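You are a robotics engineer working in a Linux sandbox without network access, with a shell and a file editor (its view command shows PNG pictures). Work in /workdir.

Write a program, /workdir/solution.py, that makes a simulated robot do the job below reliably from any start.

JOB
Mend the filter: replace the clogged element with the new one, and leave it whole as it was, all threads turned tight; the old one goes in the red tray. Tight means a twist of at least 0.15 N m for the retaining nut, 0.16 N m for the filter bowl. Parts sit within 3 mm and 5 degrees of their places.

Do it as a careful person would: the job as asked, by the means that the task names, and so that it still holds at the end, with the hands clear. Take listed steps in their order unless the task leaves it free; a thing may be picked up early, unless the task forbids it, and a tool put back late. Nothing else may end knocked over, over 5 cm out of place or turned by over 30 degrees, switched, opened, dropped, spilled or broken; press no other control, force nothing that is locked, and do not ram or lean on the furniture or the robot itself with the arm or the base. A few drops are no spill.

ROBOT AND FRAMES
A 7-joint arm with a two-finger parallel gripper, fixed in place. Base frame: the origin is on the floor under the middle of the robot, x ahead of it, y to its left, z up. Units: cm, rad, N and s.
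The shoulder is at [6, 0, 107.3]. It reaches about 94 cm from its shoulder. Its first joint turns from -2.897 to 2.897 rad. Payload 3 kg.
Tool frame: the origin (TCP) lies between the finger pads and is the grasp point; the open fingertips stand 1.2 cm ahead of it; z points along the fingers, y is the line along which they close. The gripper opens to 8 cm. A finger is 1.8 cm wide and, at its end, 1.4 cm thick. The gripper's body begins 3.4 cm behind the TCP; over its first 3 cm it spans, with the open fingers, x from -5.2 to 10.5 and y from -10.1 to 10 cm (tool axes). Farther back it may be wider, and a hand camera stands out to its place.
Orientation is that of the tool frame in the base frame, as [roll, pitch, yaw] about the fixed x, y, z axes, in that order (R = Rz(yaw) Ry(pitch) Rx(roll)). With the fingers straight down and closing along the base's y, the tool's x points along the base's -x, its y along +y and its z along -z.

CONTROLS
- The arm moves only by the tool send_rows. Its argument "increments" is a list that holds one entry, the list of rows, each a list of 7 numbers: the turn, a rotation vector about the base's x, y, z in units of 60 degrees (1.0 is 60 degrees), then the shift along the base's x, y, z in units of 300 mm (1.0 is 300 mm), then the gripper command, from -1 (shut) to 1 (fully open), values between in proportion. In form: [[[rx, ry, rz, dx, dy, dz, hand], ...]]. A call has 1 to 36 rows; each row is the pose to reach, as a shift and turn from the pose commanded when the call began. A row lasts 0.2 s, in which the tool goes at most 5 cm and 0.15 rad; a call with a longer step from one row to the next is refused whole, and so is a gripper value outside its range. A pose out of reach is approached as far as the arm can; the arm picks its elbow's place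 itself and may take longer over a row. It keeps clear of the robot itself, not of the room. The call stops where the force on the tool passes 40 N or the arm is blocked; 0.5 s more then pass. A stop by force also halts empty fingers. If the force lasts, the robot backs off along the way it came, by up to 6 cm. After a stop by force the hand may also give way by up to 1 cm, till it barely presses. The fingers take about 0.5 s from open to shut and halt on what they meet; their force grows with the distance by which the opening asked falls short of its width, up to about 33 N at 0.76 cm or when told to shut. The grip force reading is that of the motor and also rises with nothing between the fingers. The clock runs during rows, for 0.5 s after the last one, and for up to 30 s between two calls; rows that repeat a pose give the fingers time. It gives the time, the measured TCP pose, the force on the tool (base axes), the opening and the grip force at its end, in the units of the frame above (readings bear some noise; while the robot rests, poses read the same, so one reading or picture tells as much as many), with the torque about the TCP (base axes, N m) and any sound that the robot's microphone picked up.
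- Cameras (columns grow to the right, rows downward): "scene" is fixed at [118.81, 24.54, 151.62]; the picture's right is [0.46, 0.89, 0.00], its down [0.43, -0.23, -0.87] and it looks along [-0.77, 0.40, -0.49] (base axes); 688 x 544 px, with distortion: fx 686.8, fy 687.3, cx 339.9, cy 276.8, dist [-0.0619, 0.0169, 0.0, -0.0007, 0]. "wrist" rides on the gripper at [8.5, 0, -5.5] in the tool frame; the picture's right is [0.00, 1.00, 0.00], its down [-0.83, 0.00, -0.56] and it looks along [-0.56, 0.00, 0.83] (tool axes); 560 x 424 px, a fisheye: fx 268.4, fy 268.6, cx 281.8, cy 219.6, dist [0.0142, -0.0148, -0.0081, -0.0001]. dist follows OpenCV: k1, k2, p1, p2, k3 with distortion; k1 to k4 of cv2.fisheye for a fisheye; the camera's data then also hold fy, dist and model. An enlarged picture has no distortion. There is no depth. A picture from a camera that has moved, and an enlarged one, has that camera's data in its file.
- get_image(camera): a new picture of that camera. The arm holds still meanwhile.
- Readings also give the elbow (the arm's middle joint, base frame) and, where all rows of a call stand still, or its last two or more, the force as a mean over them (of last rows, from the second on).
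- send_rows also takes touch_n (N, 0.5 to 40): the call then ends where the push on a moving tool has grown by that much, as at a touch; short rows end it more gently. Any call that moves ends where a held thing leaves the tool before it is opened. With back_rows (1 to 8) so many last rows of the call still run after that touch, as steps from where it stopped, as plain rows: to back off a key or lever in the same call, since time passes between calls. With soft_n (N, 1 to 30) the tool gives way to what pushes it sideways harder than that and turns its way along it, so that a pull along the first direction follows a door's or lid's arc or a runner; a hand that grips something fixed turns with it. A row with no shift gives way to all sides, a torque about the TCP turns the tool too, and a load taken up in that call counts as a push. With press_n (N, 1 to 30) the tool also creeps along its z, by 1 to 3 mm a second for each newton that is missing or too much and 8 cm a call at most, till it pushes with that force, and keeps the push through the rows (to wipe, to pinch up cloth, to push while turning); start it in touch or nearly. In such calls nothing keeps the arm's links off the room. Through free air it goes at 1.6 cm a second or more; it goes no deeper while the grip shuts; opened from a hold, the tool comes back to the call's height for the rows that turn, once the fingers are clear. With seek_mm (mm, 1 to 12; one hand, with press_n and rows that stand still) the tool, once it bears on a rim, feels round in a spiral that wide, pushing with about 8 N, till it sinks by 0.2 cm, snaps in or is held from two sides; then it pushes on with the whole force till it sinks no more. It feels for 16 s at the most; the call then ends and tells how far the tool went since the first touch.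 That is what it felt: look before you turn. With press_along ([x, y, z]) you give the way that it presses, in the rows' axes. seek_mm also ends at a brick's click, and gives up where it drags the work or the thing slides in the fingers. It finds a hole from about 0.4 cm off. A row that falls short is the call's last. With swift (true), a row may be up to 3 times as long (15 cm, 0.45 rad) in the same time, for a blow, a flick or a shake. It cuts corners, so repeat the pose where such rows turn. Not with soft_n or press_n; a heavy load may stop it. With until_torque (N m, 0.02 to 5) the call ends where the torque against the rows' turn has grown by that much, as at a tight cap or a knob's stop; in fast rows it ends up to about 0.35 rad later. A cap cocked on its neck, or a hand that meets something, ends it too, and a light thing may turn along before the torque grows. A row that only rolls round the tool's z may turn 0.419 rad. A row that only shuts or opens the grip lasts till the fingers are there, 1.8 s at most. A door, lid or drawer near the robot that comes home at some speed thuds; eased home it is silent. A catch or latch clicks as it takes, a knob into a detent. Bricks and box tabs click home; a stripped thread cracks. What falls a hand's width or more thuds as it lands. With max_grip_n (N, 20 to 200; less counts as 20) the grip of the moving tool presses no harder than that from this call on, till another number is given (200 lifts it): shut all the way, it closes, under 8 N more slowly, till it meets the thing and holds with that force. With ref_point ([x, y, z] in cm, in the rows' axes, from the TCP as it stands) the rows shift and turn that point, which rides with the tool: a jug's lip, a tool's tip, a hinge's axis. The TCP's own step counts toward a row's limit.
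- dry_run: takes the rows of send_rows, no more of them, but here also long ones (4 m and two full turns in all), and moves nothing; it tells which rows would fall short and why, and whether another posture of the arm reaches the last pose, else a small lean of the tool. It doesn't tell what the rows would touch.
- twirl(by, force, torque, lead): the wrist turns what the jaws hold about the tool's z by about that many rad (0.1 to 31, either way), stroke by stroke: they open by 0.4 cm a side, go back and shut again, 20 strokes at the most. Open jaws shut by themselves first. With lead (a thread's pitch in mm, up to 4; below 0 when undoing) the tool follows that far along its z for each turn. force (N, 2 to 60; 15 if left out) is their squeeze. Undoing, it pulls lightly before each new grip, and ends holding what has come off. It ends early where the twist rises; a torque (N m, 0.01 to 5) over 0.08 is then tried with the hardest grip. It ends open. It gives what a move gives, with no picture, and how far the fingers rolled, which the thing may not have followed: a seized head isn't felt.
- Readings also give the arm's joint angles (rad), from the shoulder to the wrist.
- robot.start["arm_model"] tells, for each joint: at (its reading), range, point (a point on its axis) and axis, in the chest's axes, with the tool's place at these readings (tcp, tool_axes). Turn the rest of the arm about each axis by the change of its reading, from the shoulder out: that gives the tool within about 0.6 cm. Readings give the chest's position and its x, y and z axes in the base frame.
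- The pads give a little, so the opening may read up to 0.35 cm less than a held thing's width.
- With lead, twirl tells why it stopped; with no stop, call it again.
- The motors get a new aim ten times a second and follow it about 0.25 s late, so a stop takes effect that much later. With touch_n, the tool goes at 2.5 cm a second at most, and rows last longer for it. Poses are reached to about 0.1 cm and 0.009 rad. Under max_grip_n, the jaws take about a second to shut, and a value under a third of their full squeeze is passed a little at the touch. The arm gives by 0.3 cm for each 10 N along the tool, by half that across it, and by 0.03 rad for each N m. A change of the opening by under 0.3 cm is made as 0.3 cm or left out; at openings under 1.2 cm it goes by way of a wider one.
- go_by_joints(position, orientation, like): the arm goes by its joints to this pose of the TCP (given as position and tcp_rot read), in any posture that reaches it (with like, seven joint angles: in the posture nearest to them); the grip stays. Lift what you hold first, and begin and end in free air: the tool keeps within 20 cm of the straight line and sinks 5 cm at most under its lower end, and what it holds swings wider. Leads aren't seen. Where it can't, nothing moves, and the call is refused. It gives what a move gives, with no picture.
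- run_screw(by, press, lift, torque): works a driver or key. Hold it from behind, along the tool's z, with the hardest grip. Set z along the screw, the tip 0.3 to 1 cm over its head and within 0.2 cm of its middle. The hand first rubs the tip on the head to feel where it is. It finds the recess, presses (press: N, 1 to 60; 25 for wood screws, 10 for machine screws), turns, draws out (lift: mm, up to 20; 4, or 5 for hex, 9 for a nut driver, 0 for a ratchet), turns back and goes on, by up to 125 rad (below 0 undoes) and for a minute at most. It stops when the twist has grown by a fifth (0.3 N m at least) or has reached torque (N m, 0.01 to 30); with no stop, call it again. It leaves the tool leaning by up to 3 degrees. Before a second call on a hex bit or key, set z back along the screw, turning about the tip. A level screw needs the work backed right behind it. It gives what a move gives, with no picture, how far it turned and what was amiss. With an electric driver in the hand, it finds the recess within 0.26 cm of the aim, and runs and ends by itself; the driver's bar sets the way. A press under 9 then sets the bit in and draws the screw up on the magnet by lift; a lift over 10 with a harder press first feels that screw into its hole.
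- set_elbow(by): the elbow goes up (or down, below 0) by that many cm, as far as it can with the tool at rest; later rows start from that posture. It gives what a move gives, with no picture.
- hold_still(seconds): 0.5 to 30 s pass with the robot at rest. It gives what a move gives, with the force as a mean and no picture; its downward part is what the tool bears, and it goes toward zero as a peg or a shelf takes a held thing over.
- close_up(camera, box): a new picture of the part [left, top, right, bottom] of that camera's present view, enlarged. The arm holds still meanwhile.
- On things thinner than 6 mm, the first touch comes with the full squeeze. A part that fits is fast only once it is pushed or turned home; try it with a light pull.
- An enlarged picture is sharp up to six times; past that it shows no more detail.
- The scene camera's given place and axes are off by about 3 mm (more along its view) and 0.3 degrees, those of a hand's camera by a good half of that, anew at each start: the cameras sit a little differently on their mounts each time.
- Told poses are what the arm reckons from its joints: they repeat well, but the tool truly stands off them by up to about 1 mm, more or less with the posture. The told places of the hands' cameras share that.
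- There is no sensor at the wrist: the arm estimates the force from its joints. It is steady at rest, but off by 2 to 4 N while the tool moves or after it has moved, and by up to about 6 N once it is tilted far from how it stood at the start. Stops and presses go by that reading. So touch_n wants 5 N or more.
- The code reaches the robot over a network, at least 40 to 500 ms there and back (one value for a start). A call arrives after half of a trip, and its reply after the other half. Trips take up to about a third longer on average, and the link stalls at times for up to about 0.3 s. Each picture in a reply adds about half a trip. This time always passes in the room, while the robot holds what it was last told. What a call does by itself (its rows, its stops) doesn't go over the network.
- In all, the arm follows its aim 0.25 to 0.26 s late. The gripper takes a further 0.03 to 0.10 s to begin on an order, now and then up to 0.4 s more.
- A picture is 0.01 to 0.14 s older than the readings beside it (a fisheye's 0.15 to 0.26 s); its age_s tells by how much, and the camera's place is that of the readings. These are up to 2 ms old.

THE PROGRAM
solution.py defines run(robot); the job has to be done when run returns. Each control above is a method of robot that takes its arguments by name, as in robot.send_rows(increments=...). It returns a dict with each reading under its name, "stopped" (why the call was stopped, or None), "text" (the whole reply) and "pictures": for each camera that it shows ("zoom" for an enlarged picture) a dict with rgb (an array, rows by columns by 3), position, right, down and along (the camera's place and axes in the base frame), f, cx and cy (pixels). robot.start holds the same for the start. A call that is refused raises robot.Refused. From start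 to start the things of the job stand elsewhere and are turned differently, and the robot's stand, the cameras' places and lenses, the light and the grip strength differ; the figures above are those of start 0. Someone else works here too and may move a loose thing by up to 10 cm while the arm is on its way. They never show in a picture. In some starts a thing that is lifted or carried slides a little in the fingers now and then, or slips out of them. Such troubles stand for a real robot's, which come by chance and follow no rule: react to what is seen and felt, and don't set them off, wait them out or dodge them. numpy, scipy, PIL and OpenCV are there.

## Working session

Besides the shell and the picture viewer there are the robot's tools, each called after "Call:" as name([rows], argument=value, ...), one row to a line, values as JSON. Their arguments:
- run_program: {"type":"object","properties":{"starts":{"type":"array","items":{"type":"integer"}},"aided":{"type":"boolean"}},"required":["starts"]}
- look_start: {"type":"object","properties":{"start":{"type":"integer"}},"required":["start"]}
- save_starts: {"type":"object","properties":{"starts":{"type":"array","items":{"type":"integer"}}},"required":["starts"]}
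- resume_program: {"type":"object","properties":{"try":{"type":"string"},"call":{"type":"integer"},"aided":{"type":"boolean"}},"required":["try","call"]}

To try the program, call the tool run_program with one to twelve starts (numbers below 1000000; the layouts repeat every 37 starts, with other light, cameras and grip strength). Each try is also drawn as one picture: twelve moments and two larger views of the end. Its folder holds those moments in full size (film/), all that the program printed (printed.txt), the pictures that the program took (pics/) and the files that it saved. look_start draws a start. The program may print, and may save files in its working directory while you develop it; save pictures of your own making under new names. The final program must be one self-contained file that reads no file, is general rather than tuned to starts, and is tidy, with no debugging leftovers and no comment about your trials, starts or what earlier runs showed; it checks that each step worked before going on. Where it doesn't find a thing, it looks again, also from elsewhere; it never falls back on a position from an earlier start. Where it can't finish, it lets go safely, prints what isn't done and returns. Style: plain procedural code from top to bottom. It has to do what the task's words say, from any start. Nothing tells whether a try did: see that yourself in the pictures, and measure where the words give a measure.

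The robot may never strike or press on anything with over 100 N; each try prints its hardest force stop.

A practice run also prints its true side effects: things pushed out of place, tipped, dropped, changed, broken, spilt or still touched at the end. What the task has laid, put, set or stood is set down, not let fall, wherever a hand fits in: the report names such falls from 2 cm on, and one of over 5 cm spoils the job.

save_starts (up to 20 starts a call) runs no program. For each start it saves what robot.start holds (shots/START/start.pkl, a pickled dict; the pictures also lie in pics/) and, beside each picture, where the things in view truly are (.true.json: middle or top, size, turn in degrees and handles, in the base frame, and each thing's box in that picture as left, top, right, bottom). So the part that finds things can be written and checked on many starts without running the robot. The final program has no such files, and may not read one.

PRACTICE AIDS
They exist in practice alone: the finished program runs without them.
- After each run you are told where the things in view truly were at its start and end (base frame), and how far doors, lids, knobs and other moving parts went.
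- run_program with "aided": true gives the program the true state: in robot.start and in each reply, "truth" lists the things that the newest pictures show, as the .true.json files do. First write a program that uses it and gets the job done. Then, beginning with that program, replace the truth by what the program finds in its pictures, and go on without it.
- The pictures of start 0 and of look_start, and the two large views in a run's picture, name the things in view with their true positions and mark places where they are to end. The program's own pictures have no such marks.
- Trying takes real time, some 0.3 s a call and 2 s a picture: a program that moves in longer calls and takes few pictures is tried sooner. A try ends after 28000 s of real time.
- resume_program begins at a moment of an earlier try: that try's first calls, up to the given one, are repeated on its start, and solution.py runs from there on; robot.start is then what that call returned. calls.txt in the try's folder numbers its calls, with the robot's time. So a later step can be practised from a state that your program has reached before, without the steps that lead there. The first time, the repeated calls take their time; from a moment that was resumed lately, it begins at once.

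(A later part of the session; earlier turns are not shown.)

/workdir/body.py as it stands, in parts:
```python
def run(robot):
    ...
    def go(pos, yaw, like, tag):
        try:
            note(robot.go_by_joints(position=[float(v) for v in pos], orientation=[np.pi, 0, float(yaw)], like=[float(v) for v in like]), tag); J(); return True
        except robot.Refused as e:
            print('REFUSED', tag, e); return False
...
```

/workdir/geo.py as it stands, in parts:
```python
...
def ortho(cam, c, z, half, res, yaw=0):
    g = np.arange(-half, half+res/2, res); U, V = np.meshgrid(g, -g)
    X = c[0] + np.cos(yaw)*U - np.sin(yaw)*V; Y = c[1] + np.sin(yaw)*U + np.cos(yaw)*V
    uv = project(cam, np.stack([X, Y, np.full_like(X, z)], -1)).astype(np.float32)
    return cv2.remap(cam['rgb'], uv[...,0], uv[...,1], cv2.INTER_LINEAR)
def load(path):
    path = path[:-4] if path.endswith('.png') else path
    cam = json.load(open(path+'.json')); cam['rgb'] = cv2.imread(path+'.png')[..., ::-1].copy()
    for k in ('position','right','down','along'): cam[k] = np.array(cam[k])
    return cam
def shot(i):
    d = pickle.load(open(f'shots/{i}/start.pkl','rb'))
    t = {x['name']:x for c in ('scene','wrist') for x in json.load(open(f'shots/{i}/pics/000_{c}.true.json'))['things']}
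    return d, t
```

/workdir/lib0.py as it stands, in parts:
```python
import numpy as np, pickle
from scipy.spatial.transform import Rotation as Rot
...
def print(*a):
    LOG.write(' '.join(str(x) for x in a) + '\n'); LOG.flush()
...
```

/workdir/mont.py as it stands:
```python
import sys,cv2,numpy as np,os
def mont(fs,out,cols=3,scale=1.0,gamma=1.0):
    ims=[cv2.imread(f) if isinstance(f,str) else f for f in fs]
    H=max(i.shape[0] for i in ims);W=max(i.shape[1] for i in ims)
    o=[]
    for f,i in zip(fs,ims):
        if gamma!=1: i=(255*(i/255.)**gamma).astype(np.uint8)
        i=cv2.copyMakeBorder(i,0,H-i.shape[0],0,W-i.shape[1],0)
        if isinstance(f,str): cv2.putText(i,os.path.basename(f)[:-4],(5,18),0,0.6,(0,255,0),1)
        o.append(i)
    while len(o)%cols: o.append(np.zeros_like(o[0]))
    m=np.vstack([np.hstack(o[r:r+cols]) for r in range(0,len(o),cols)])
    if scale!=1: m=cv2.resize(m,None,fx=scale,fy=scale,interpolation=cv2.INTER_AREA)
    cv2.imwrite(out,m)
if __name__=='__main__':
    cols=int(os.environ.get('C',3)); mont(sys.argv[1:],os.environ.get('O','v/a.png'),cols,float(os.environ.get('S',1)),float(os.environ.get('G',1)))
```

```bash
cd /workdir; for s in 6 27 36; do echo == $s; sed -E 's/ force:.*finger_force: [0-9.]+//' runs/016_start$s/log.txt | grep -vE "^view" | cut -c1-200 | head -16; done
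```

```text
== 6
   q [0.995, -0.693, 0.883, 2.196, 0.52, 1.452, 1.679] [-8.08, -10.11, 135.01] 0.0
REFUSED round it found no way there; nothing moved
away | t: 1.8 p: [-32.13, 21.25, 116.68] r: [3.14, 0.002, -2.639] q7 1.667
   q [1.484, -0.707, 0.888, 2.197, 0.531, 1.454, 1.667] [-1.79, -15.9, 134.7] 1.8
REFUSED planar it found no way there; nothing moved
fold | t: 5.1 p: [-6.17, 6.85, 134.98] r: [3.14, 0.0, -0.504] q7 -0.072
   q [2.543, -1.084, 0.021, 2.133, 0.024, 2.093, -0.072] [25.79, -13.71, 129.41] 5.1
swing | t: 8.1 p: [8.41, 13.82, 134.97] r: [3.14, 0.004, -1.746] q7 -0.033
   q [1.351, -1.084, 0.012, 2.133, 0.014, 2.087, -0.033] [0.59, -23.5, 129.39] 8.1
round | t: 11.0 p: [16.41, 59.17, 109.98] r: [3.14, -0.005, -1.742] q7 -0.003
   q [1.393, 0.143, 0.003, 1.81, 0.002, 1.194, -0.003] [8.2, 12.5, 137.39] 11.0
   q [1.433, 0.71, -0.058, 1.105, 0.038, 1.325, 1.384] [10.2, 26.49, 125.91] 13.7
   q [1.37, 0.719, 0.042, 1.089, -0.028, 1.337, 0.01] [11.01, 26.48, 125.69] 16.7
   q [1.363, 0.714, 0.054, 1.1, -0.035, 1.328, -1.384] [11.08, 26.41, 125.8] 19.7
   q [1.34, 0.717, 0.089, 1.093, -0.056, 1.333, -2.777] [11.4, 26.39, 125.72] 22.7
   q [1.365, 0.937, 0.056, 0.991, -0.044, 1.215, -2.784] [11.7, 29.81, 119.43] 24.2
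== 27
   q [0.976, -0.742, 0.995, 2.278, 0.616, 1.372, 1.684] [-9.82, -11.09, 133.59] 0.0
REFUSED round it found no way there; nothing moved
away | t: 1.7 p: [-34.05, 18.99, 111.87] r: [3.141, 0.0, -2.641] q7 1.679
   q [1.47, -0.749, 0.998, 2.278, 0.623, 1.374, 1.679] [-2.7, -17.4, 133.5] 1.7
planar | t: 4.9 p: [-33.95, 18.99, 111.92] r: [-3.141, -0.004, -0.443] q7 -0.023
   q [2.618, -0.351, 0.073, 2.316, 0.026, 1.18, -0.023] [8.4, -2.12, 139.8] 4.9
REFUSED fold it found no way there; nothing moved
REFUSED swing it found no way there; nothing moved
REFUSED round it found no way there; nothing moved
REFUSED view it found no way there; nothing moved
REFUSED view it found no way there; nothing moved
REFUSED view it found no way there; nothing moved
REFUSED view it found no way there; nothing moved
REFUSED view it found no way there; nothing moved
REFUSED view it found no way there; nothing moved
REFUSED view it found no way there; nothing moved
== 36
   q [0.969, -0.726, 0.836, 2.238, 0.518, 1.459, 1.595] [-8.6, -10.39, 134.59] 0.0
REFUSED round it found no way there; nothing moved
away | t: 1.8 p: [-29.26, 23.15, 116.77] r: [3.137, 0.002, -2.639] q7 1.585
   q [1.457, -0.74, 0.841, 2.239, 0.527, 1.459, 1.585] [-1.99, -16.5, 134.31] 1.8
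REFUSED planar it found no way there; nothing moved
fold | t: 5.0 p: [-5.66, 7.71, 134.97] r: [3.141, 0.0, -0.579] q7 -0.07
   q [2.47, -1.084, 0.023, 2.133, 0.023, 2.093, -0.07] [24.71, -15.1, 129.4] 5.0
swing | t: 7.7 p: [8.78, 13.75, 134.99] r: [3.14, 0.003, -1.768] q7 -0.035
   q [1.326, -1.084, 0.01, 2.133, 0.014, 2.089, -0.035] [0.11, -23.3, 129.39] 7.7
round | t: 10.5 p: [17.84, 58.84, 110.02] r: [-3.14, -0.006, -1.768] q7 0.0
   q [1.36, 0.141, 0.014, 1.813, -0.003, 1.194, 0.0] [8.5, 12.41, 137.4] 10.5
   q [1.494, 0.485, -0.154, 1.475, 0.079, 1.189, 1.358] [8.99, 21.8, 131.4] 13.2
   q [1.346, 0.48, 0.033, 1.477, -0.017, 1.187, 0.009] [10.58, 21.39, 131.51] 16.0
   q [1.257, 0.483, 0.145, 1.478, -0.07, 1.187, -1.361] [11.59, 21.19, 131.5] 18.9
   q [1.325, 0.48, 0.059, 1.477, -0.03, 1.185, -2.786] [10.91, 21.4, 131.5] 21.9
   q [1.183, 0.602, 0.229, 1.592, -0.161, 0.967, -2.705] [13.51, 23.4, 128.8] 23.2
```

```bash
cd /workdir; cat > data.py <<'EOF'
import glob, numpy as np, json, os
from geo import load, shot
def sets():
    out=[]
    for d in sorted(glob.glob('runs/012_start*'))+['runs/016_start6','runs/016_start36']:
        fs=sorted(glob.glob(d+'/pics/*_wrist.png'))[1:]
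        if len(fs)<8 or d.endswith(('012_start6','012_start27','012_start36')): continue
        i=int(d.split('start')[1]); out.append((i,[load(f) for f in fs],shot(i)[1],d))
    return out
EOF
cat > /tmp/m.py <<'EOF'
import sys; sys.path.insert(0,'/workdir')
from geo import *; from mont import mont; from data import *
D=sets(); i,V,t,d=D[0]; print([x[0] for x in D])
c=t['filter bowl']['centre']
o=[]
for v in V[4:]:
    im=ortho(v,c,74.5,8,0.04)[...,::-1].copy()
    for k in range(-8,9):
        p=int((k+8)/0.04); cv2.line(im,(p,0),(p,6),(0,255,0)); cv2.line(im,(0,p),(6,p),(0,255,0))
    o.append(im)
for v in V[:4]: o.append(ortho(v,c,74,40,0.2)[...,::-1].copy())
mont(o,'v/a.png',4)
EOF
python3 /tmp/m.py
```

```text
[0, 1, 18, 20, 22, 23, 28, 5, 7, 6, 36]
```

View /workdir/v/a.png

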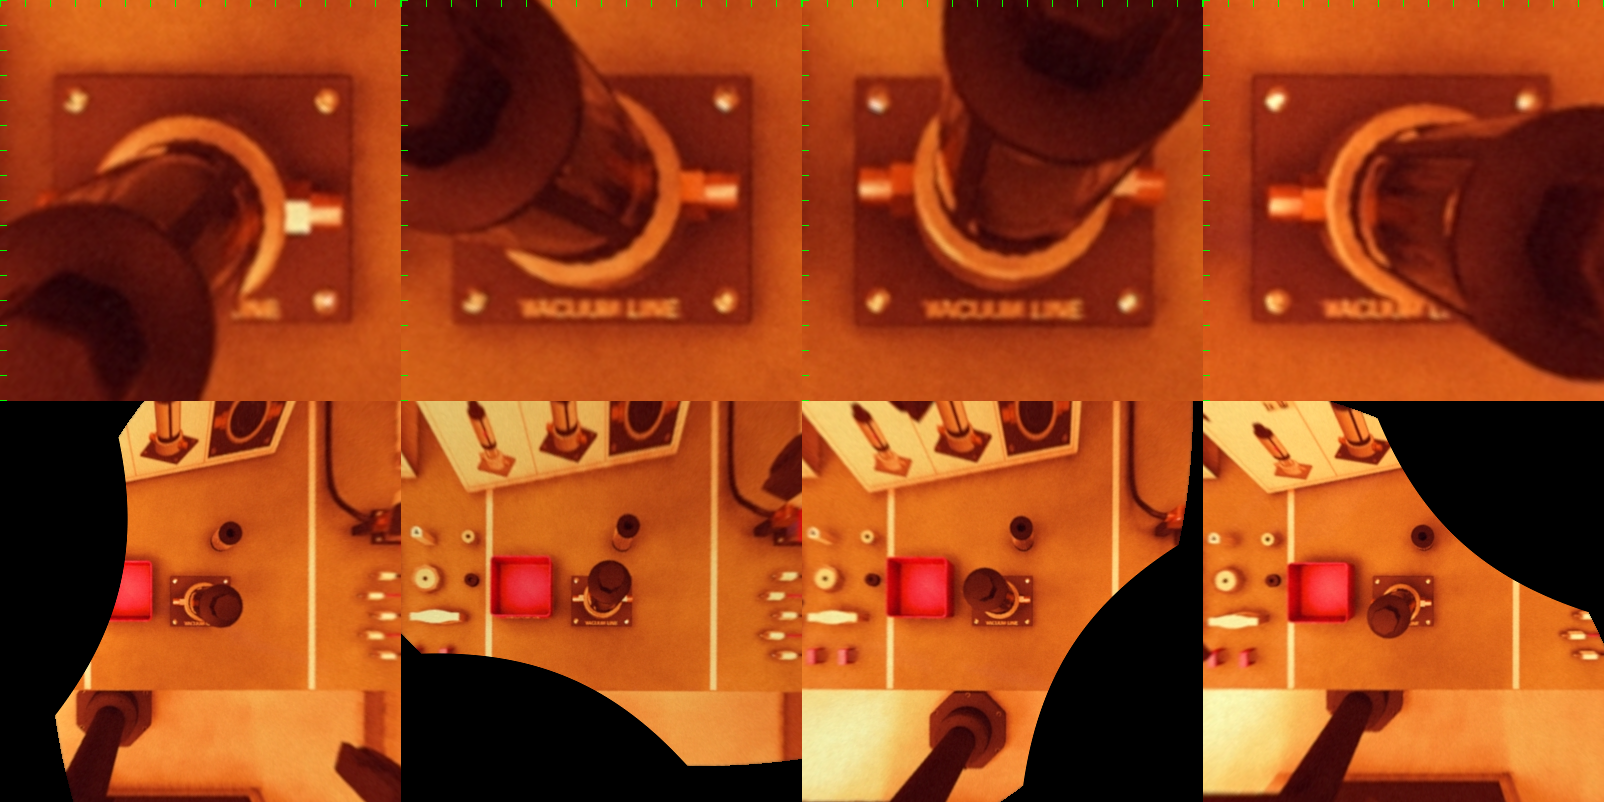

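```bash
cd /workdir; ls runs/00[3-9]_start0/pics/*zoom.png | tr '\n' ' '; C=5 S=0.6 G=0.7 python3 mont.py $(ls runs/004_start0/pics/*zoom.png runs/007_start0/pics/*zoom.png runs/009_start0/pics/*zoom.png | head -15)
```

```text
runs/003_start0/pics/001_zoom.png runs/003_start0/pics/002_zoom.png runs/003_start0/pics/003_zoom.png runs/003_start0/pics/004_zoom.png runs/003_start0/pics/005_zoom.png runs/003_start0/pics/006_zoom.png runs/004_start0/pics/005_zoom.png runs/005_start0/pics/027_zoom.png runs/007_start0/pics/042_zoom.png runs/007_start0/pics/043_zoom.png runs/008_start0/pics/063_zoom.png runs/008_start0/pics/064_zoom.png runs/008_start0/pics/077_zoom.png runs/008_start0/pics/085_zoom.png runs/009_start0/pics/046_zoom.png runs/009_start0/pics/047_zoom.png runs/009_start0/pics/060_zoom.png runs/009_start0/pics/072_zoom.png runs/009_start0/pics/083_zoom.png runs/009_start0/pics/084_zoom.png 
```

View /workdir/v/a.png

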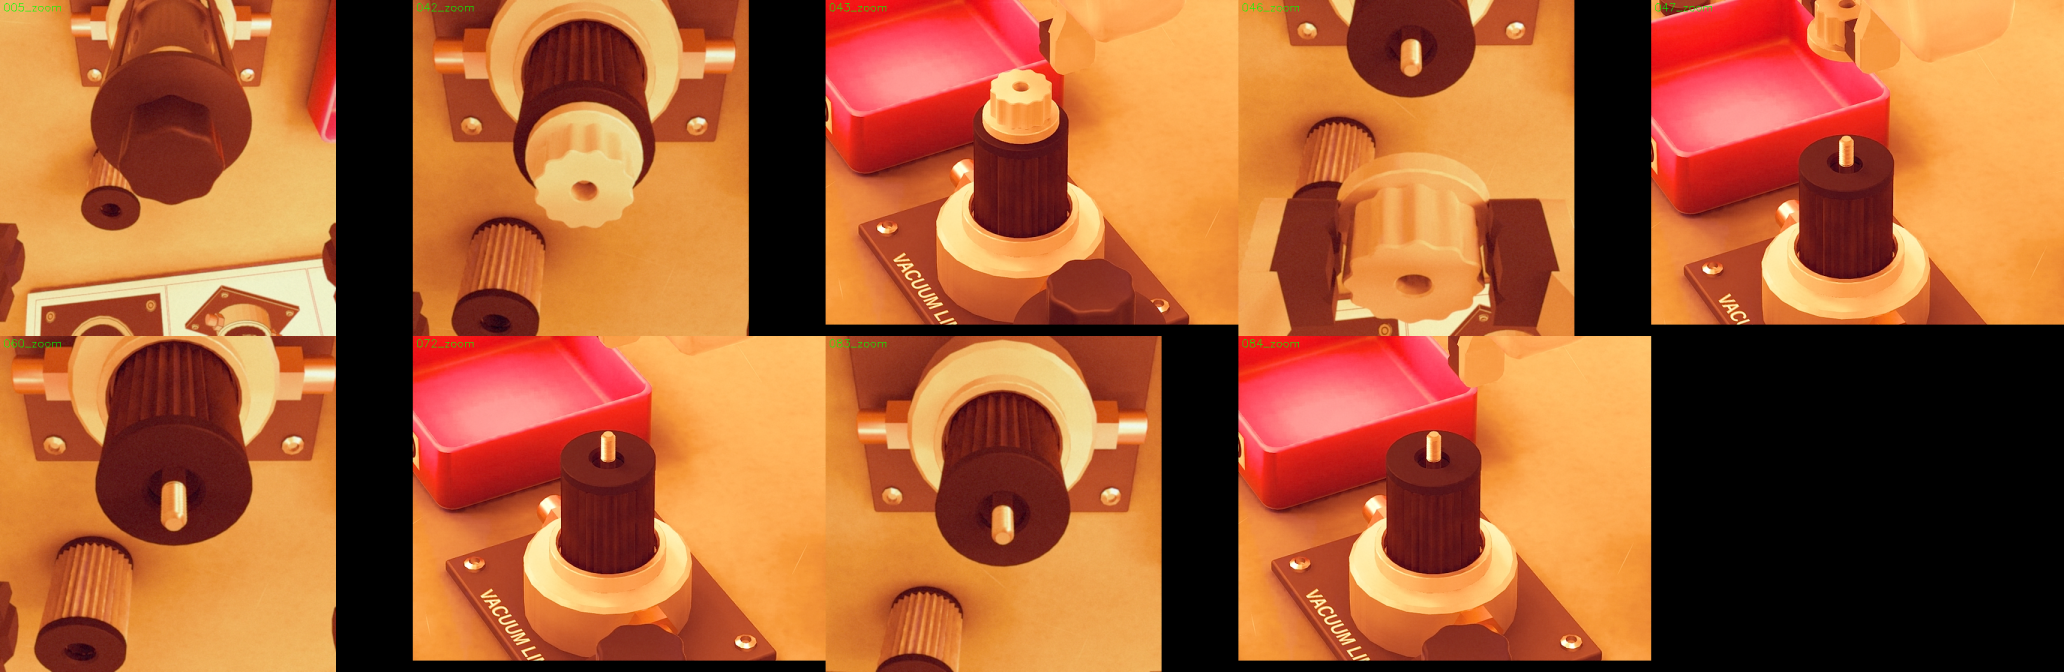

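```bash
cd /workdir; cat > p1_see.py <<'EOF'
import cv2
import numpy as np
from scipy.spatial.transform import Rotation

BENCH = 74.0
SHOULDER = np.array([6.0, 0.0, 107.3])
UP = np.array([0.0, 0.0, 1.0])


def unit(v):
    return v / np.maximum(np.linalg.norm(v, axis=-1, keepdims=True), 1e-9)


def turned(vector):
    return Rotation.from_rotvec(vector).as_matrix()


def prism(outline, low, high, tone, spacing):
    """Edge samples of a prism: point, direction, the two faces' normals, and tone (-1 dark, 1 pale)."""
    corners = np.c_[outline, np.zeros(len(outline))]
    sides = np.roll(corners, -1, axis=0) - corners
    normals = unit(np.cross(sides, UP))
    rows = []
    for i, (corner, side, normal) in enumerate(zip(corners, sides, normals)):
        count = max(1, round(np.linalg.norm(side) / spacing))
        for share in (np.arange(count) + 0.5) / count:
            rows.append([*(corner + share * side + low * UP), *unit(side), *normal, *-UP, tone])
            rows.append([*(corner + share * side + high * UP), *unit(side), *normal, *UP, tone])
        count = round((high - low) / spacing)
        for share in (np.arange(count) + 0.5) / max(count, 1):
            rows.append([*(corner + (low + share * (high - low)) * UP), *UP, *normal, *normals[i - 1], tone])
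    return np.array(rows)


def drum(radius, low, high, tone, sides=25):
    angles = np.arange(sides) * 2 * np.pi / sides
    return prism(1.004 * radius * np.c_[np.cos(angles), np.sin(angles)], low, high, tone, 0.6)


def block(length, width, low, high, tone, spacing=0.6):
    return prism(np.array([[-1, -1], [1, -1], [1, 1], [-1, 1]]) * [length / 2, width / 2], low, high, tone, spacing)


def project(view, points):
    """Pixels of base-frame points, and whether the picture holds them."""
    x, y, z = ((points - view["position"]) @ view["axes"]).T
    if view.get("model") == "fisheye":
        off = np.maximum(np.hypot(x, y), 1e-9)
        angle = np.arctan2(off, z)
        scale = angle * np.polyval([*view["dist"][::-1], 1], angle ** 2) / off
        a, b, seen = x * scale, y * scale, (angle < 1.05) & (y < 0.8 * z)
    else:
        k1, k2, p1, p2, k3 = view.get("dist", [0] * 5)
        a, b = x / np.maximum(z, 1), y / np.maximum(z, 1)
        r2 = a * a + b * b
        scale, seen = np.polyval([k3, k2, k1, 1], r2), (z > 1) & (r2 < 1)
        a, b = a * scale + 2 * p1 * a * b + p2 * (r2 + 2 * a * a), b * scale + p1 * (r2 + 2 * b * b) + 2 * p2 * a * b
    u, v = view["f"] * a + view["cx"], view.get("fy", view["f"]) * b + view["cy"]
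    rows, columns = view["rgb"].shape[:2]
    return u, v, seen & (u > 1) & (v > 1) & (u < columns - 2) & (v < rows - 2)


def sample(view, points, layer="tone"):
    """A layer of the picture at base-frame points; NaN where the picture doesn't hold them."""
    u, v, seen = project(view, points.reshape(-1, 3))
    values = np.full(len(u), np.nan)
    values[seen] = ndimage.map_coordinates(view[layer], [v[seen], u[seen]], order=1)
    return values.reshape(points.shape[:-1])


def as_view(picture):
    view = dict(picture)
    view["position"] = np.array(picture["position"], float)
    view["axes"] = np.array([picture["right"], picture["down"], picture["along"]], float).T
    red, green, blue = cv2.split(cv2.GaussianBlur(picture["rgb"].astype(np.float32), (0, 0), 0.6))
    view["tone"] = 0.3 * red + green + blue + 5
    view["pink"] = 100 * (red + blue + 10) / (red + 3 * green + 10)
    return view


def outline(view, edges, places, turn):
    """The edge samples on a shape's outline at each place: owner, point, outward direction and tone."""
    points, along, first, second = (edges[:, k:k + 3] @ turn.T for k in (0, 3, 6, 9))
    to_camera = view["position"] - places
    facing = [to_camera @ normal.T - np.sum(points * normal, axis=1) for normal in (first, second)]
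    owner, index = np.nonzero(facing[0] * facing[1] < 0)
    across = unit(np.cross(along[index], to_camera[owner] - points[index]))
    across *= np.sign(np.sum(across * (first + second)[index], axis=1))[:, None]
    return owner, places[owner] + points[index], across, edges[index, 12]


def match(views, edges, places, turn, probe, layer="tone"):
    """How well the pictures show the shape's outline at each place, from -1 to 1."""
    total, weight, full = np.zeros((3, len(places)))
    for view in views:
        owner, points, across, tone = outline(view, edges, places, turn)
        inside, outside = sample(view, points - probe * across, layer), sample(view, points + probe * across, layer)
        step = np.clip((inside - outside) / (inside + outside) / 0.15, -1, 1)
        total += np.bincount(owner, np.nan_to_num(step) * tone, len(places))
        weight += np.bincount(owner, np.isfinite(step) * abs(tone), len(places))
        full += np.bincount(owner, abs(tone), len(places))
    return total / np.maximum(weight, 0.4 * full + 1e-9)


def edge_offsets(view, edges, place, turn, reach, layer):
    """For each outline sample: its point, outward direction, and how far out the picture has that edge."""
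    _, points, across, tone = outline(view, edges, place[None], turn)
    pixel = np.linalg.norm(points - view["position"], axis=1) / view["f"]
    stride = np.maximum(reach / 8, 0.3 * pixel)
    profile = sample(view, points[:, None] + (stride[:, None] * np.arange(-11, 12))[..., None] * across[:, None], layer)
    whole = np.isfinite(profile).all(axis=1)
    points, across, tone, stride, profile = points[whole], across[whole], tone[whole], stride[whole], profile[whole]
    drop = np.sign(tone)[:, None] * (profile[:, :-6] - profile[:, 6:]) / profile[:, 8:15].mean(axis=1, keepdims=True)
    best = np.argmax(np.minimum(drop, 9) * (1 - 0.4 * np.linspace(-1, 1, 17) ** 2), axis=1)
    near = np.where(abs(np.arange(17) - best[:, None]) <= 4, np.maximum(drop - 0.6 * drop.max(axis=1, keepdims=True), 0), 0)
    offset = stride * (near @ np.arange(-8, 9)) / np.maximum(near.sum(axis=1), 1e-9)
    strength = np.clip(drop[np.arange(len(best)), best] / 0.25 - 0.2, 0, 1) * abs(tone) * (near.sum(axis=1) > 0)
    return points, across, offset, strength


def refine(views, edges, place, turn, give, reaches=(0.6, 0.4, 0.25, 0.15, 0.15), layer="tone", mount=None):
    """Fits a shape's pose to the pictures' edges. give says how freely it may shift and turn along each base axis.
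    With mount, the error of the hand camera's mount is fitted as well."""
    give = np.r_[give, [0.12] * 3, [0.002] * 3] if mount is not None else np.r_[give, [0] * 6]
    moved = np.zeros(12)
    for reach in reaches:
        rows, offsets, weights = [], [], []
        for view in views:
            if mount is not None:
                view = remounted(view, moved[6:])
            points, across, offset, strength = edge_offsets(view, edges, place, turn, reach, layer)
            rows.append(np.c_[across, np.cross(points - place, across), -across @ view["axes"],
                              -np.cross(points - view["position"], across) @ view["axes"]])
            offsets.append(offset)
            weights.append(strength)
        rows, offsets, weights = np.vstack(rows) * give, np.concatenate(offsets), np.concatenate(weights)
        step = np.zeros(12)
        for _ in range(6):
            trust = weights / (1 + ((offsets - rows @ step) / (0.25 * reach)) ** 2) ** 2 / 0.08 ** 2
            step = np.linalg.solve((rows.T * trust) @ rows + np.eye(12),
                                   (rows.T * trust) @ offsets - moved / np.maximum(give, 1e-9))
        moved += step * give
        place, turn = place + (step * give)[:3], turned((step * give)[3:6]) @ turn
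    if mount is not None:
        mount += moved[6:]
    return place, turn


def remounted(view, error):
    return dict(view, position=view["position"] + view["axes"] @ error[:3], axes=view["axes"] @ turned(error[3:]))


def grid(centre, radius, step, z):
    steps = np.arange(-round(radius / step), round(radius / step) + 1) * step
    offsets = np.stack(np.meshgrid(steps, steps), axis=-1).reshape(-1, 2)
    offsets = offsets[np.linalg.norm(offsets, axis=1) <= radius]
    return np.c_[centre[:2] + offsets, np.full(len(offsets), z)]
EOF
sed -i 's/^import numpy as np$/import numpy as np\nfrom scipy import ndimage/' p1_see.py
cat > dbg.py <<'EOF'
import cv2, numpy as np
def draw(M, view, items, zoom=3, half=None, centre=None, gamma=0.7):
    im=(255*(view['rgb'][...,::-1]/255.)**gamma).astype(np.uint8)
    im=cv2.resize(im,None,fx=zoom,fy=zoom,interpolation=cv2.INTER_CUBIC)
    for edges,place,turn in items:
        _,P,n,t=M.outline(view,edges,np.array(place,float)[None],turn)
        u,v,ok=M.project(view,P)
        for a,b,tt in zip(u[ok],v[ok],t[ok]):
            cv2.circle(im,(int((a+.5)*zoom*16-8),int((b+.5)*zoom*16-8)),20,(0,255,0) if tt<0 else (255,80,0),-1,cv2.LINE_AA,4)
    if half:
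        u,v,ok=M.project(view,np.array([centre],float)); x,y=int(u[0]*zoom),int(v[0]*zoom)
        im=cv2.getRectSubPix(im,(2*half,2*half),(x,y))
    return im
EOF
cat > /tmp/m.py <<'EOF'
import sys; sys.path.insert(0,'/workdir')
from mont import mont; from data import *; import p1_see as M; from p1_see import *; from dbg import draw
D=sets()
for top in (0.3,0.4,0.5,0.6,0.8):
  E=[]
  for i,V,t,d in D:
    V=[as_view(v) for v in V]; b=t['filter bowl']; c=np.array([*b['centre'][:2],74]); T=turned(UP*np.radians(b['yaw']))
    shape=np.vstack([block(12,10,0,top,-1),drum(2.9,3.2+8.6,3.2+9,-1)])
    m=np.zeros(6); p,R=refine(V,shape,c+[.2,-.2,0],T,[1,1,0.1,0,0,0.1],mount=m)
    V2=[remounted(v,m) for v in V]
    res=[]
    for v in V2:
        P,n,o,s=edge_offsets(v,shape,p,R,0.15,'tone'); k=(s>0.5)&(P[:,2]<75)&(abs(o)<0.1); 
        res.append([o[k&(P[:,2]<p[2]+.1)].mean(),o[k&(P[:,2]>p[2]+.1)].mean(), np.median(o[(s>0.5)&(P[:,2]>80)&(P[:,2]<p[2]+12)]), np.median(o[(s>0.5)&(P[:,2]>p[2]+12)])])
    E.append([*(p-c),*np.nanmean(res,0)])
    if top==0.5: print(i,(p-c).round(3),m[:3].round(3),(m[3:]*1000).round(1))
  print(top,np.nanmean(E,0).round(3),np.nanstd(E,0).round(3))
  if top==0.5: mont([draw(M,v,[(shape,p,R)],3,300,p+[0,0,5]) for v in V2[3:6]],'v/a.png',3)
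EOF
python3 /tmp/m.py 2>&1 | grep -v -i warn
```

```text
  res.append([o[k&(P[:,2]<p[2]+.1)].mean(),o[k&(P[:,2]>p[2]+.1)].mean(), np.median(o[(s>0.5)&(P[:,2]>80)&(P[:,2]<p[2]+12)]), np.median(o[(s>0.5)&(P[:,2]>p[2]+12)])])
  ret = ret.dtype.type(ret / rcount)
0.3 [ 0.021 -0.009  0.103  0.003  0.012  0.103 -0.107] [0.057 0.069 0.06  0.004 0.004 0.015 0.009]
0.4 [ 0.023 -0.009  0.061  0.001  0.009  0.087 -0.089] [0.057 0.069 0.058 0.005 0.006 0.016 0.015]
0 [0.009 0.056 0.013] [-0.013  0.051  0.058] [-0.7  0.7  0.5]
1 [-0.005  0.095  0.058] [-0.215  0.052  0.131] [-0.5  0.1  0.7]
18 [-0.02  -0.02  -0.031] [ 0.093  0.06  -0.013] [-1.1  1.7  1. ]
20 [ 0.129 -0.112 -0.046] [-0.137 -0.029 -0.1  ] [0.9 1.5 1.3]
22 [0.036 0.022 0.027] [ 0.041 -0.134 -0.044] [-1.2  0.7 -0.1]
23 [ 0.019 -0.021 -0.056] [ 0.053  0.076 -0.054] [-0.7  1.4  0.8]
28 [ 0.104 -0.071 -0.005] [0.082 0.09  0.056] [-0.5  2.5  1.5]
5 [-0.08   0.045 -0.041] [ 0.132  0.052 -0.039] [0.5 2.3 1.2]
7 [0.07  0.021 0.167] [0.121 0.072 0.335] [-2.4  2.5  1.3]
6 [ 0.004 -0.139  0.059] [0.056 0.198 0.241] [-2.1  1.7  0.7]
36 [0.008 0.027 0.021] [-0.122 -0.134 -0.054] [ 1.5 -0.3  0.2]
0.5 [ 0.025 -0.009  0.015 -0.002  0.011  0.067 -0.062] [0.056 0.069 0.062 0.004 0.005 0.013 0.013]
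0.6 [ 0.025 -0.01  -0.031 -0.003  0.012  0.048 -0.032] [0.055 0.07  0.06  0.004 0.004 0.01  0.013]
0.8 [ 0.022 -0.009 -0.081 -0.003 -0.001  0.036  0.005] [0.055 0.067 0.064 0.005 0.004 0.008 0.008]
```

View /workdir/v/a.png

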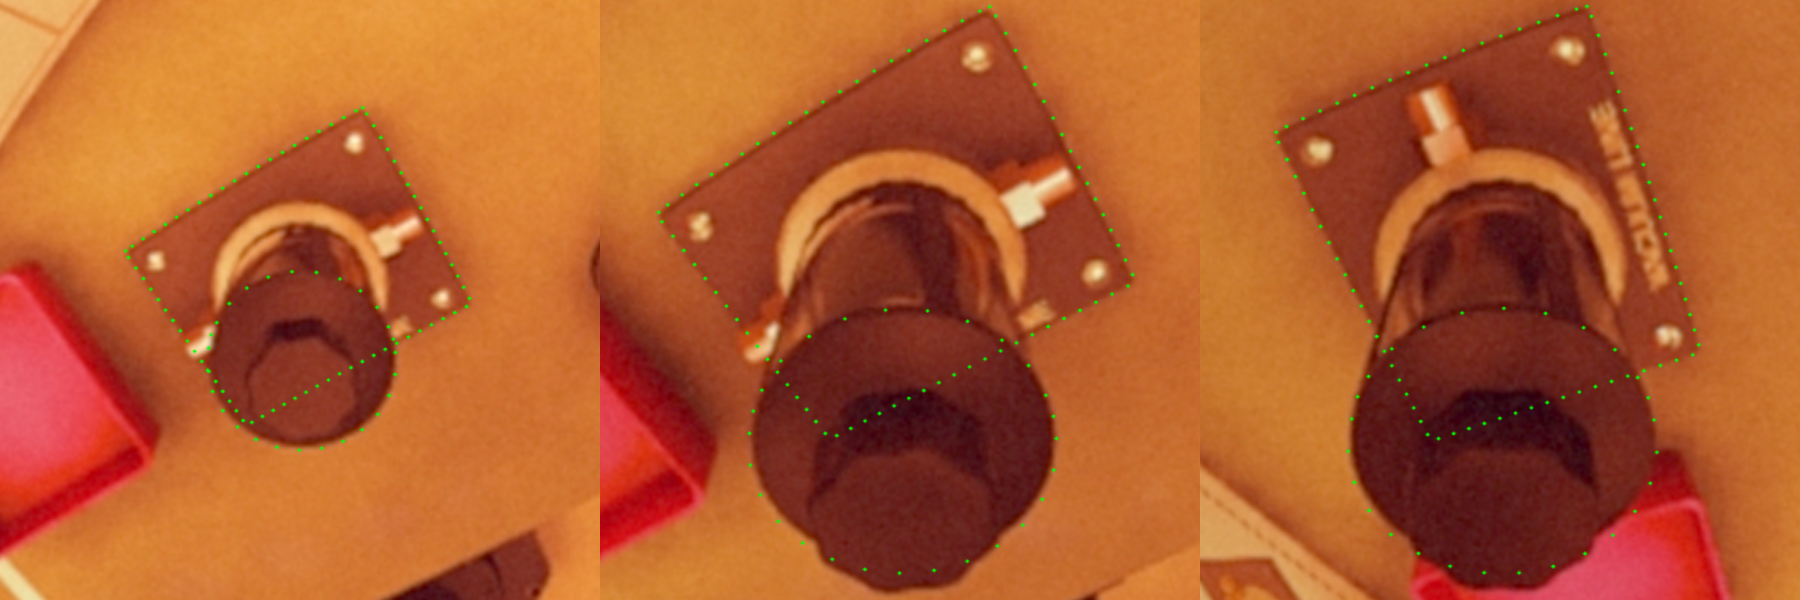

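```bash
cd /workdir; cat > /tmp/m.py <<'EOF'
import sys,warnings; sys.path.insert(0,'/workdir'); warnings.simplefilter('ignore')
from mont import mont; from data import *; import p1_see as M; from p1_see import *; from dbg import draw
import pickle
D=[(i,[as_view(v) for v in V],t) for i,V,t,d in sets()]
def dims(obs, make, par, n=4):
    # obs: (views, place, turn); make(par)->edges ; returns per-rim (dr, dz)
    par=np.array(par,float)
    for it in range(n):
        A=[];b=[]
        for V,p,R in obs:
            e=make(par)
            for v in V:
                P,N,o,s=edge_offsets(v,e,p,R,0.25 if it<2 else 0.15,'tone')
                L=(P-p)@R; Nl=N@R; rad=unit(L*[1,1,0]); k=s>0.5*abs(e[0,12])
                J=np.c_[(Nl*rad).sum(1),Nl[:,2]*(abs(L[:,2]-par[1])<1e-6),Nl[:,2]*(abs(L[:,2]-par[2])<1e-6)]
                A.append(J[k]);b.append(o[k])
        A=np.vstack(A);b=np.concatenate(b);x=np.zeros(3)
        for _ in range(8):
            w=1/(1+((b-A@x)/0.05)**2)**2; x=np.linalg.solve((A.T*w)@A+np.eye(3)*0.3,(A.T*w)@b)
        par+=x
    return par.round(3), len(b), np.median(abs(b-A@x)).round(3)
if __name__=='__main__':
  for top in (0.4,0.5,0.6):
    obs=[];ms=[];eo=[]
    for i,V,t in D:
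        b=t['filter bowl']; c=np.array([*b['centre'][:2],74]); T=turned(UP*np.radians(b['yaw']))
        m=np.zeros(6); p,R=refine(V,block(12,10,0,top,-1),c,T,[1,1,0.05,0,0,0.1],mount=m)
        V2=[remounted(v,m) for v in V]; obs.append((V2,p,R)); ms.append([*(p-c),*m[:3],*m[3:]*1000])
        e=np.array([*t['new element']['centre'][:2],74]); eo.append((V2,e+p-c,np.eye(3)))
    print(top,np.mean(ms,0).round(3),np.std(ms,0).round(3))
    print(' shoulder',dims(obs,lambda q:drum(*q,-1),[2.9,11.6,12.0]))
    print(' head top',dims(obs,lambda q:drum(*q,1),[3.6,3.1,3.2]))
    print(' foot ring',dims(obs,lambda q:drum(*q,-1),[2.9,3.2,4.0]))
    print(' knob',dims(obs,lambda q:drum(*q,-1),[1.7,12.2,14.2]))
    print(' cap',dims(eo,lambda q:drum(*q,-1),[2.0,4.8,5.2]), dims(eo,lambda q:drum(*q,-1),[2.0,0,0.4]))
EOF
cp /tmp/m.py dims.py; python3 /tmp/m.py
```

```text
0.4 [ 0.021 -0.01   0.025  0.014 -0.043  0.143 -1.009  1.242  0.729] [0.058 0.071 0.021 0.109 0.088 0.156 1.176 0.866 0.444]
 shoulder (array([ 2.886, 11.426, 11.903]), 2042, np.float64(0.028))
 head top (array([3.566, 2.774, 2.975]), 1291, np.float64(0.035))
 foot ring (array([2.867, 3.265, 4.741]), 1690, np.float64(0.034))
 knob (array([ 1.621, 12.271, 14.58 ]), 1858, np.float64(0.056))
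 cap (array([1.976, 4.614, 5.034]), 2077, np.float64(0.04)) (array([ 2.049, -0.023,  0.499]), 1272, np.float64(0.063))
0.5 [ 0.022 -0.01   0.012  0.013 -0.009  0.074 -1.178  1.234  0.732] [0.058 0.071 0.021 0.108 0.087 0.156 1.174 0.875 0.442]
 shoulder (array([ 2.888, 11.502, 11.983]), 2040, np.float64(0.028))
 head top (array([3.569, 2.854, 3.039]), 1291, np.float64(0.035))
 foot ring (array([2.87 , 3.342, 4.678]), 1696, np.float64(0.034))
 knob (array([ 1.628, 12.362, 14.039]), 2064, np.float64(0.053))
 cap (array([1.976, 4.702, 5.123]), 2077, np.float64(0.039)) (array([2.049, 0.064, 0.568]), 1266, np.float64(0.063))
0.6 [ 0.023 -0.01  -0.002  0.013  0.027  0.005 -1.307  1.213  0.721] [0.059 0.071 0.021 0.107 0.087 0.155 1.144 0.889 0.45 ]
 shoulder (array([ 2.89 , 11.577, 12.061]), 2039, np.float64(0.029))
 head top (array([3.571, 2.922, 3.113]), 1289, np.float64(0.036))
 foot ring (array([2.873, 3.421, 4.565]), 1699, np.float64(0.034))
 knob (array([ 1.63 , 12.444, 14.12 ]), 2065, np.float64(0.053))
 cap (array([1.977, 4.791, 5.21 ]), 2078, np.float64(0.04)) (array([2.049, 0.152, 0.378]), 1171, np.float64(0.059))
```

```bash
cd /workdir; cat > /tmp/m.py <<'EOF'
import sys,warnings; sys.path.insert(0,'/workdir'); warnings.simplefilter('ignore')
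from dims import *
PL=block(12,10,0,0.6,-1)
FULL=np.vstack([PL,drum(2.89,11.6,12.05,-1)])
for sh in (0,-0.5,0.5):
  for name,shape,sel in (('plate8',PL,range(8)),('full8',FULL,range(8)),('full hi',FULL,range(4)),('full lo',FULL,range(4,8))):
    ms=[];sv=[];ee=[]
    for i,V,t in D:
        V=[dict(v,cx=v['cx']+sh,cy=v['cy']+sh) for v in V]
        b=t['filter bowl']; c=np.array([*b['centre'][:2],74]); T=turned(UP*np.radians(b['yaw']))
        m=np.zeros(6); p,R=refine([V[k] for k in sel],shape,c,T,[1,1,0.05,0,0,0.1],mount=m)
        V2=[remounted(v,m) for v in V]; ms.append([*m[:3],*m[3:]*1000])
        sv.append([np.linalg.norm(refine([v],PL,p,R,[1,1,0,0,0,0.01])[0]-p) for v in V2])
        e=np.array([*t['new element']['centre'][:2],74])+p-c
        ee.append(np.linalg.norm(refine(V2,drum(1.98,4.8,5.2,-1),e,np.eye(3),[1,1,0,0,0,0])[0]-e))
    print(sh,name,np.mean(ms,0).round(2),np.std(ms,0).round(2),'single',np.sqrt(np.mean(np.square(sv),0)).round(3),'el',np.mean(ee).round(3))
EOF
python3 /tmp/m.py
```

```text
0 plate8 [ 0.01  0.03  0.   -1.31  1.21  0.72] [0.11 0.09 0.15 1.14 0.89 0.45] single [0.062 0.067 0.021 0.04  0.04  0.029 0.033 0.021] el 0.073
0 full8 [-0.01  0.02  0.   -1.43  1.73  1.11] [0.11 0.09 0.16 1.25 1.02 0.7 ] single [0.066 0.066 0.026 0.037 0.038 0.02  0.031 0.022] el 0.07
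0 full hi [ 0.03  0.04  0.05 -0.53  1.02  0.59] [0.11 0.08 0.13 1.17 0.95 0.4 ] single [0.028 0.041 0.023 0.038 0.061 0.051 0.065 0.061] el 0.081
0 full lo [ 0.01  0.04 -0.   -0.58  0.96  0.64] [0.11 0.09 0.16 0.75 0.85 0.46] single [0.093 0.088 0.042 0.073 0.028 0.024 0.02  0.039] el 0.062
-0.5 plate8 [-0.02 -0.   -0.   -0.41  0.46  0.32] [0.11 0.08 0.16 1.23 0.94 0.45] single [0.058 0.063 0.025 0.034 0.04  0.024 0.031 0.02 ] el 0.076
-0.5 full8 [-0.03  0.   -0.   -0.28  0.72  0.51] [0.11 0.09 0.16 1.31 1.07 0.7 ] single [0.064 0.064 0.029 0.031 0.038 0.019 0.03  0.022] el 0.073
-0.5 full hi [-0.    0.01  0.03  0.17  0.35  0.23] [0.11 0.08 0.14 1.18 1.   0.45] single [0.029 0.043 0.028 0.031 0.055 0.044 0.059 0.056] el 0.08
-0.5 full lo [-0.02  0.01 -0.01 -0.06  0.34  0.3 ] [0.11 0.09 0.16 0.8  0.93 0.52] single [0.083 0.079 0.034 0.055 0.025 0.026 0.019 0.037] el 0.076
0.5 plate8 [ 0.04  0.06  0.01 -2.1   1.93  1.11] [0.11 0.09 0.15 1.05 0.84 0.46] single [0.068 0.071 0.022 0.05  0.039 0.035 0.037 0.022] el 0.073
0.5 full8 [ 0.01  0.04  0.01 -2.49  2.67  1.68] [0.12 0.09 0.16 1.18 0.97 0.7 ] single [0.069 0.07  0.027 0.047 0.037 0.022 0.033 0.022] el 0.067
0.5 full hi [ 0.07  0.08  0.07 -1.16  1.65  0.91] [0.11 0.08 0.13 1.17 0.94 0.38] single [0.03  0.038 0.02  0.045 0.068 0.063 0.077 0.069] el 0.092
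0.5 full lo [ 0.04  0.07  0.01 -1.05  1.49  0.92] [0.11 0.09 0.16 0.71 0.78 0.36] single [0.106 0.101 0.06  0.093 0.031 0.023 0.022 0.04 ] el 0.068
```

```bash
cd /workdir; python3 - <<'EOF'
s=open('p1_see.py').read()
s=s.replace('''u, v = view["f"] * a + view["cx"], view.get("fy", view["f"]) * b + view["cy"]''','''u, v = view["f"] * a + view["cx"] - 0.5, view.get("fy", view["f"]) * b + view["cy"] - 0.5''')
s+='''

def peaks(places, scores, count, apart):
    """Indices of the best-scoring places that lie apart from each other."""
    scores, found = scores.copy(), []
    while len(found) < count and len(scores) and scores.max() > -1:
        found.append(np.argmax(scores))
        scores[np.linalg.norm(places - places[found[-1]], axis=1) < apart] = -1
    return found


def search(views, edges, places, turns, probe, layer="tone", count=3):
    """The best few (score, place, turn) of a shape among the given places and turns."""
    if not len(places):
        return []
    scores = np.array([match(views, edges, places, turn, probe, layer) for turn in turns])
    best = scores.argmax(axis=0)
    return [(scores[best[k], k], places[k], turns[best[k]]) for k in peaks(places, scores.max(axis=0), count, 2.5)]


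def yaws(count, span=2 * np.pi):
    return [turned(UP * span * k / count) for k in range(count)]
'''
open('p1_see.py','w').write(s)
EOF
cat > /tmp/m.py <<'EOF'
import sys,warnings,time; sys.path.insert(0,'/workdir'); warnings.simplefilter('ignore')
from mont import mont; from data import *; import p1_see as M; from p1_see import *; from dbg import draw
BW=np.vstack([drum(2.89,4.5,12.05,-1,9),drum(1.65,12.05,14.2,-1,7)])
F=np.vstack([block(12,10,0,0.6,-1,1.2),drum(2.89,3.2,12.05,-1,13),drum(1.65,12.05,14.2,-1,7),drum(3.57,3,3.1,1,13)])
G=grid(SHOULDER,92,0.8,74); G=G[np.linalg.norm(G[:,:2]-SHOULDER[:2],axis=1)>30]
for i in range(37):
    d,t=shot(i); V=[as_view(d['pictures'][k]) for k in ('scene',)]; c=np.array([*t['filter bowl']['centre'][:2],74])
    t0=time.time(); g=G[project(V[0],G)[2]]
    C=search(V,BW,g,[np.eye(3)],0.7,count=12)
    R=sorted([search(V,F,grid(p,1.0,0.5,74),yaws(18,np.pi),0.5,count=1)[0] for s,p,_ in C],key=lambda x:-x[0])
    err=[np.linalg.norm(p-c) for s,p,_ in R]
    print(i,'rank1',[k for k,(s,p,_) in enumerate(C) if np.linalg.norm(p-c)<2],'best %.2f err %.1f'%(R[0][0],err[0]),'false %.2f'%max(s for (s,_,_),e in zip(R,err) if e>4),'%.1fs'%(time.time()-t0), end=' || ' if i%2==0 else '\n')
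EOF
python3 /tmp/m.py
```

```text
0 rank1 [0, 11] best 0.67 err 0.6 false 0.38 0.7s || 1 rank1 [0] best 0.73 err 0.9 false 0.38 0.9s
2 rank1 [0] best 0.72 err 0.4 false 0.33 0.6s || 3 rank1 [0, 4] best 0.74 err 1.1 false 0.35 0.5s
4 rank1 [1] best 0.67 err 0.4 false 0.35 0.5s || 5 rank1 [1, 4] best 0.51 err 0.4 false 0.33 0.4s
6 rank1 [0] best 0.69 err 0.8 false 0.36 0.4s || 7 rank1 [0] best 0.70 err 1.0 false 0.37 0.4s
8 rank1 [0, 6] best 0.66 err 0.4 false 0.31 0.3s || 9 rank1 [0] best 0.71 err 0.1 false 0.37 0.5s
10 rank1 [0] best 0.67 err 1.0 false 0.35 0.4s || 11 rank1 [0] best 0.71 err 0.6 false 0.33 0.4s
12 rank1 [1] best 0.66 err 1.5 false 0.39 0.5s || 13 rank1 [0, 1] best 0.65 err 0.5 false 0.41 0.4s
14 rank1 [0] best 0.75 err 0.0 false 0.34 0.4s || 15 rank1 [0, 7] best 0.68 err 0.8 false 0.35 0.4s
16 rank1 [0] best 0.69 err 0.1 false 0.43 0.4s || 17 rank1 [0, 2] best 0.66 err 0.6 false 0.37 0.4s
18 rank1 [2] best 0.74 err 0.2 false 0.32 0.3s || 19 rank1 [0] best 0.68 err 0.4 false 0.47 0.5s
20 rank1 [3] best 0.59 err 0.4 false 0.37 0.7s || 21 rank1 [0] best 0.77 err 0.8 false 0.34 0.5s
22 rank1 [0, 4] best 0.67 err 0.6 false 0.34 0.4s || 23 rank1 [0] best 0.73 err 0.3 false 0.42 0.6s
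24 rank1 [0] best 0.78 err 0.4 false 0.35 0.6s || 25 rank1 [0] best 0.76 err 0.2 false 0.33 0.4s
26 rank1 [0, 2] best 0.75 err 0.7 false 0.43 0.3s || 27 rank1 [0] best 0.71 err 0.2 false 0.38 0.5s
28 rank1 [0] best 0.69 err 0.1 false 0.29 0.4s || 29 rank1 [2, 6] best 0.66 err 0.6 false 0.34 0.5s
30 rank1 [0] best 0.67 err 0.7 false 0.38 0.5s || 31 rank1 [0] best 0.71 err 0.6 false 0.35 0.5s
32 rank1 [0] best 0.63 err 0.4 false 0.33 0.5s || 33 rank1 [1] best 0.71 err 0.1 false 0.35 0.5s
34 rank1 [0, 2] best 0.70 err 0.7 false 0.38 0.5s || 35 rank1 [0] best 0.67 err 0.9 false 0.36 0.5s
36 rank1 [0] best 0.73 err 0.5 false 0.28 0.6s || 
```

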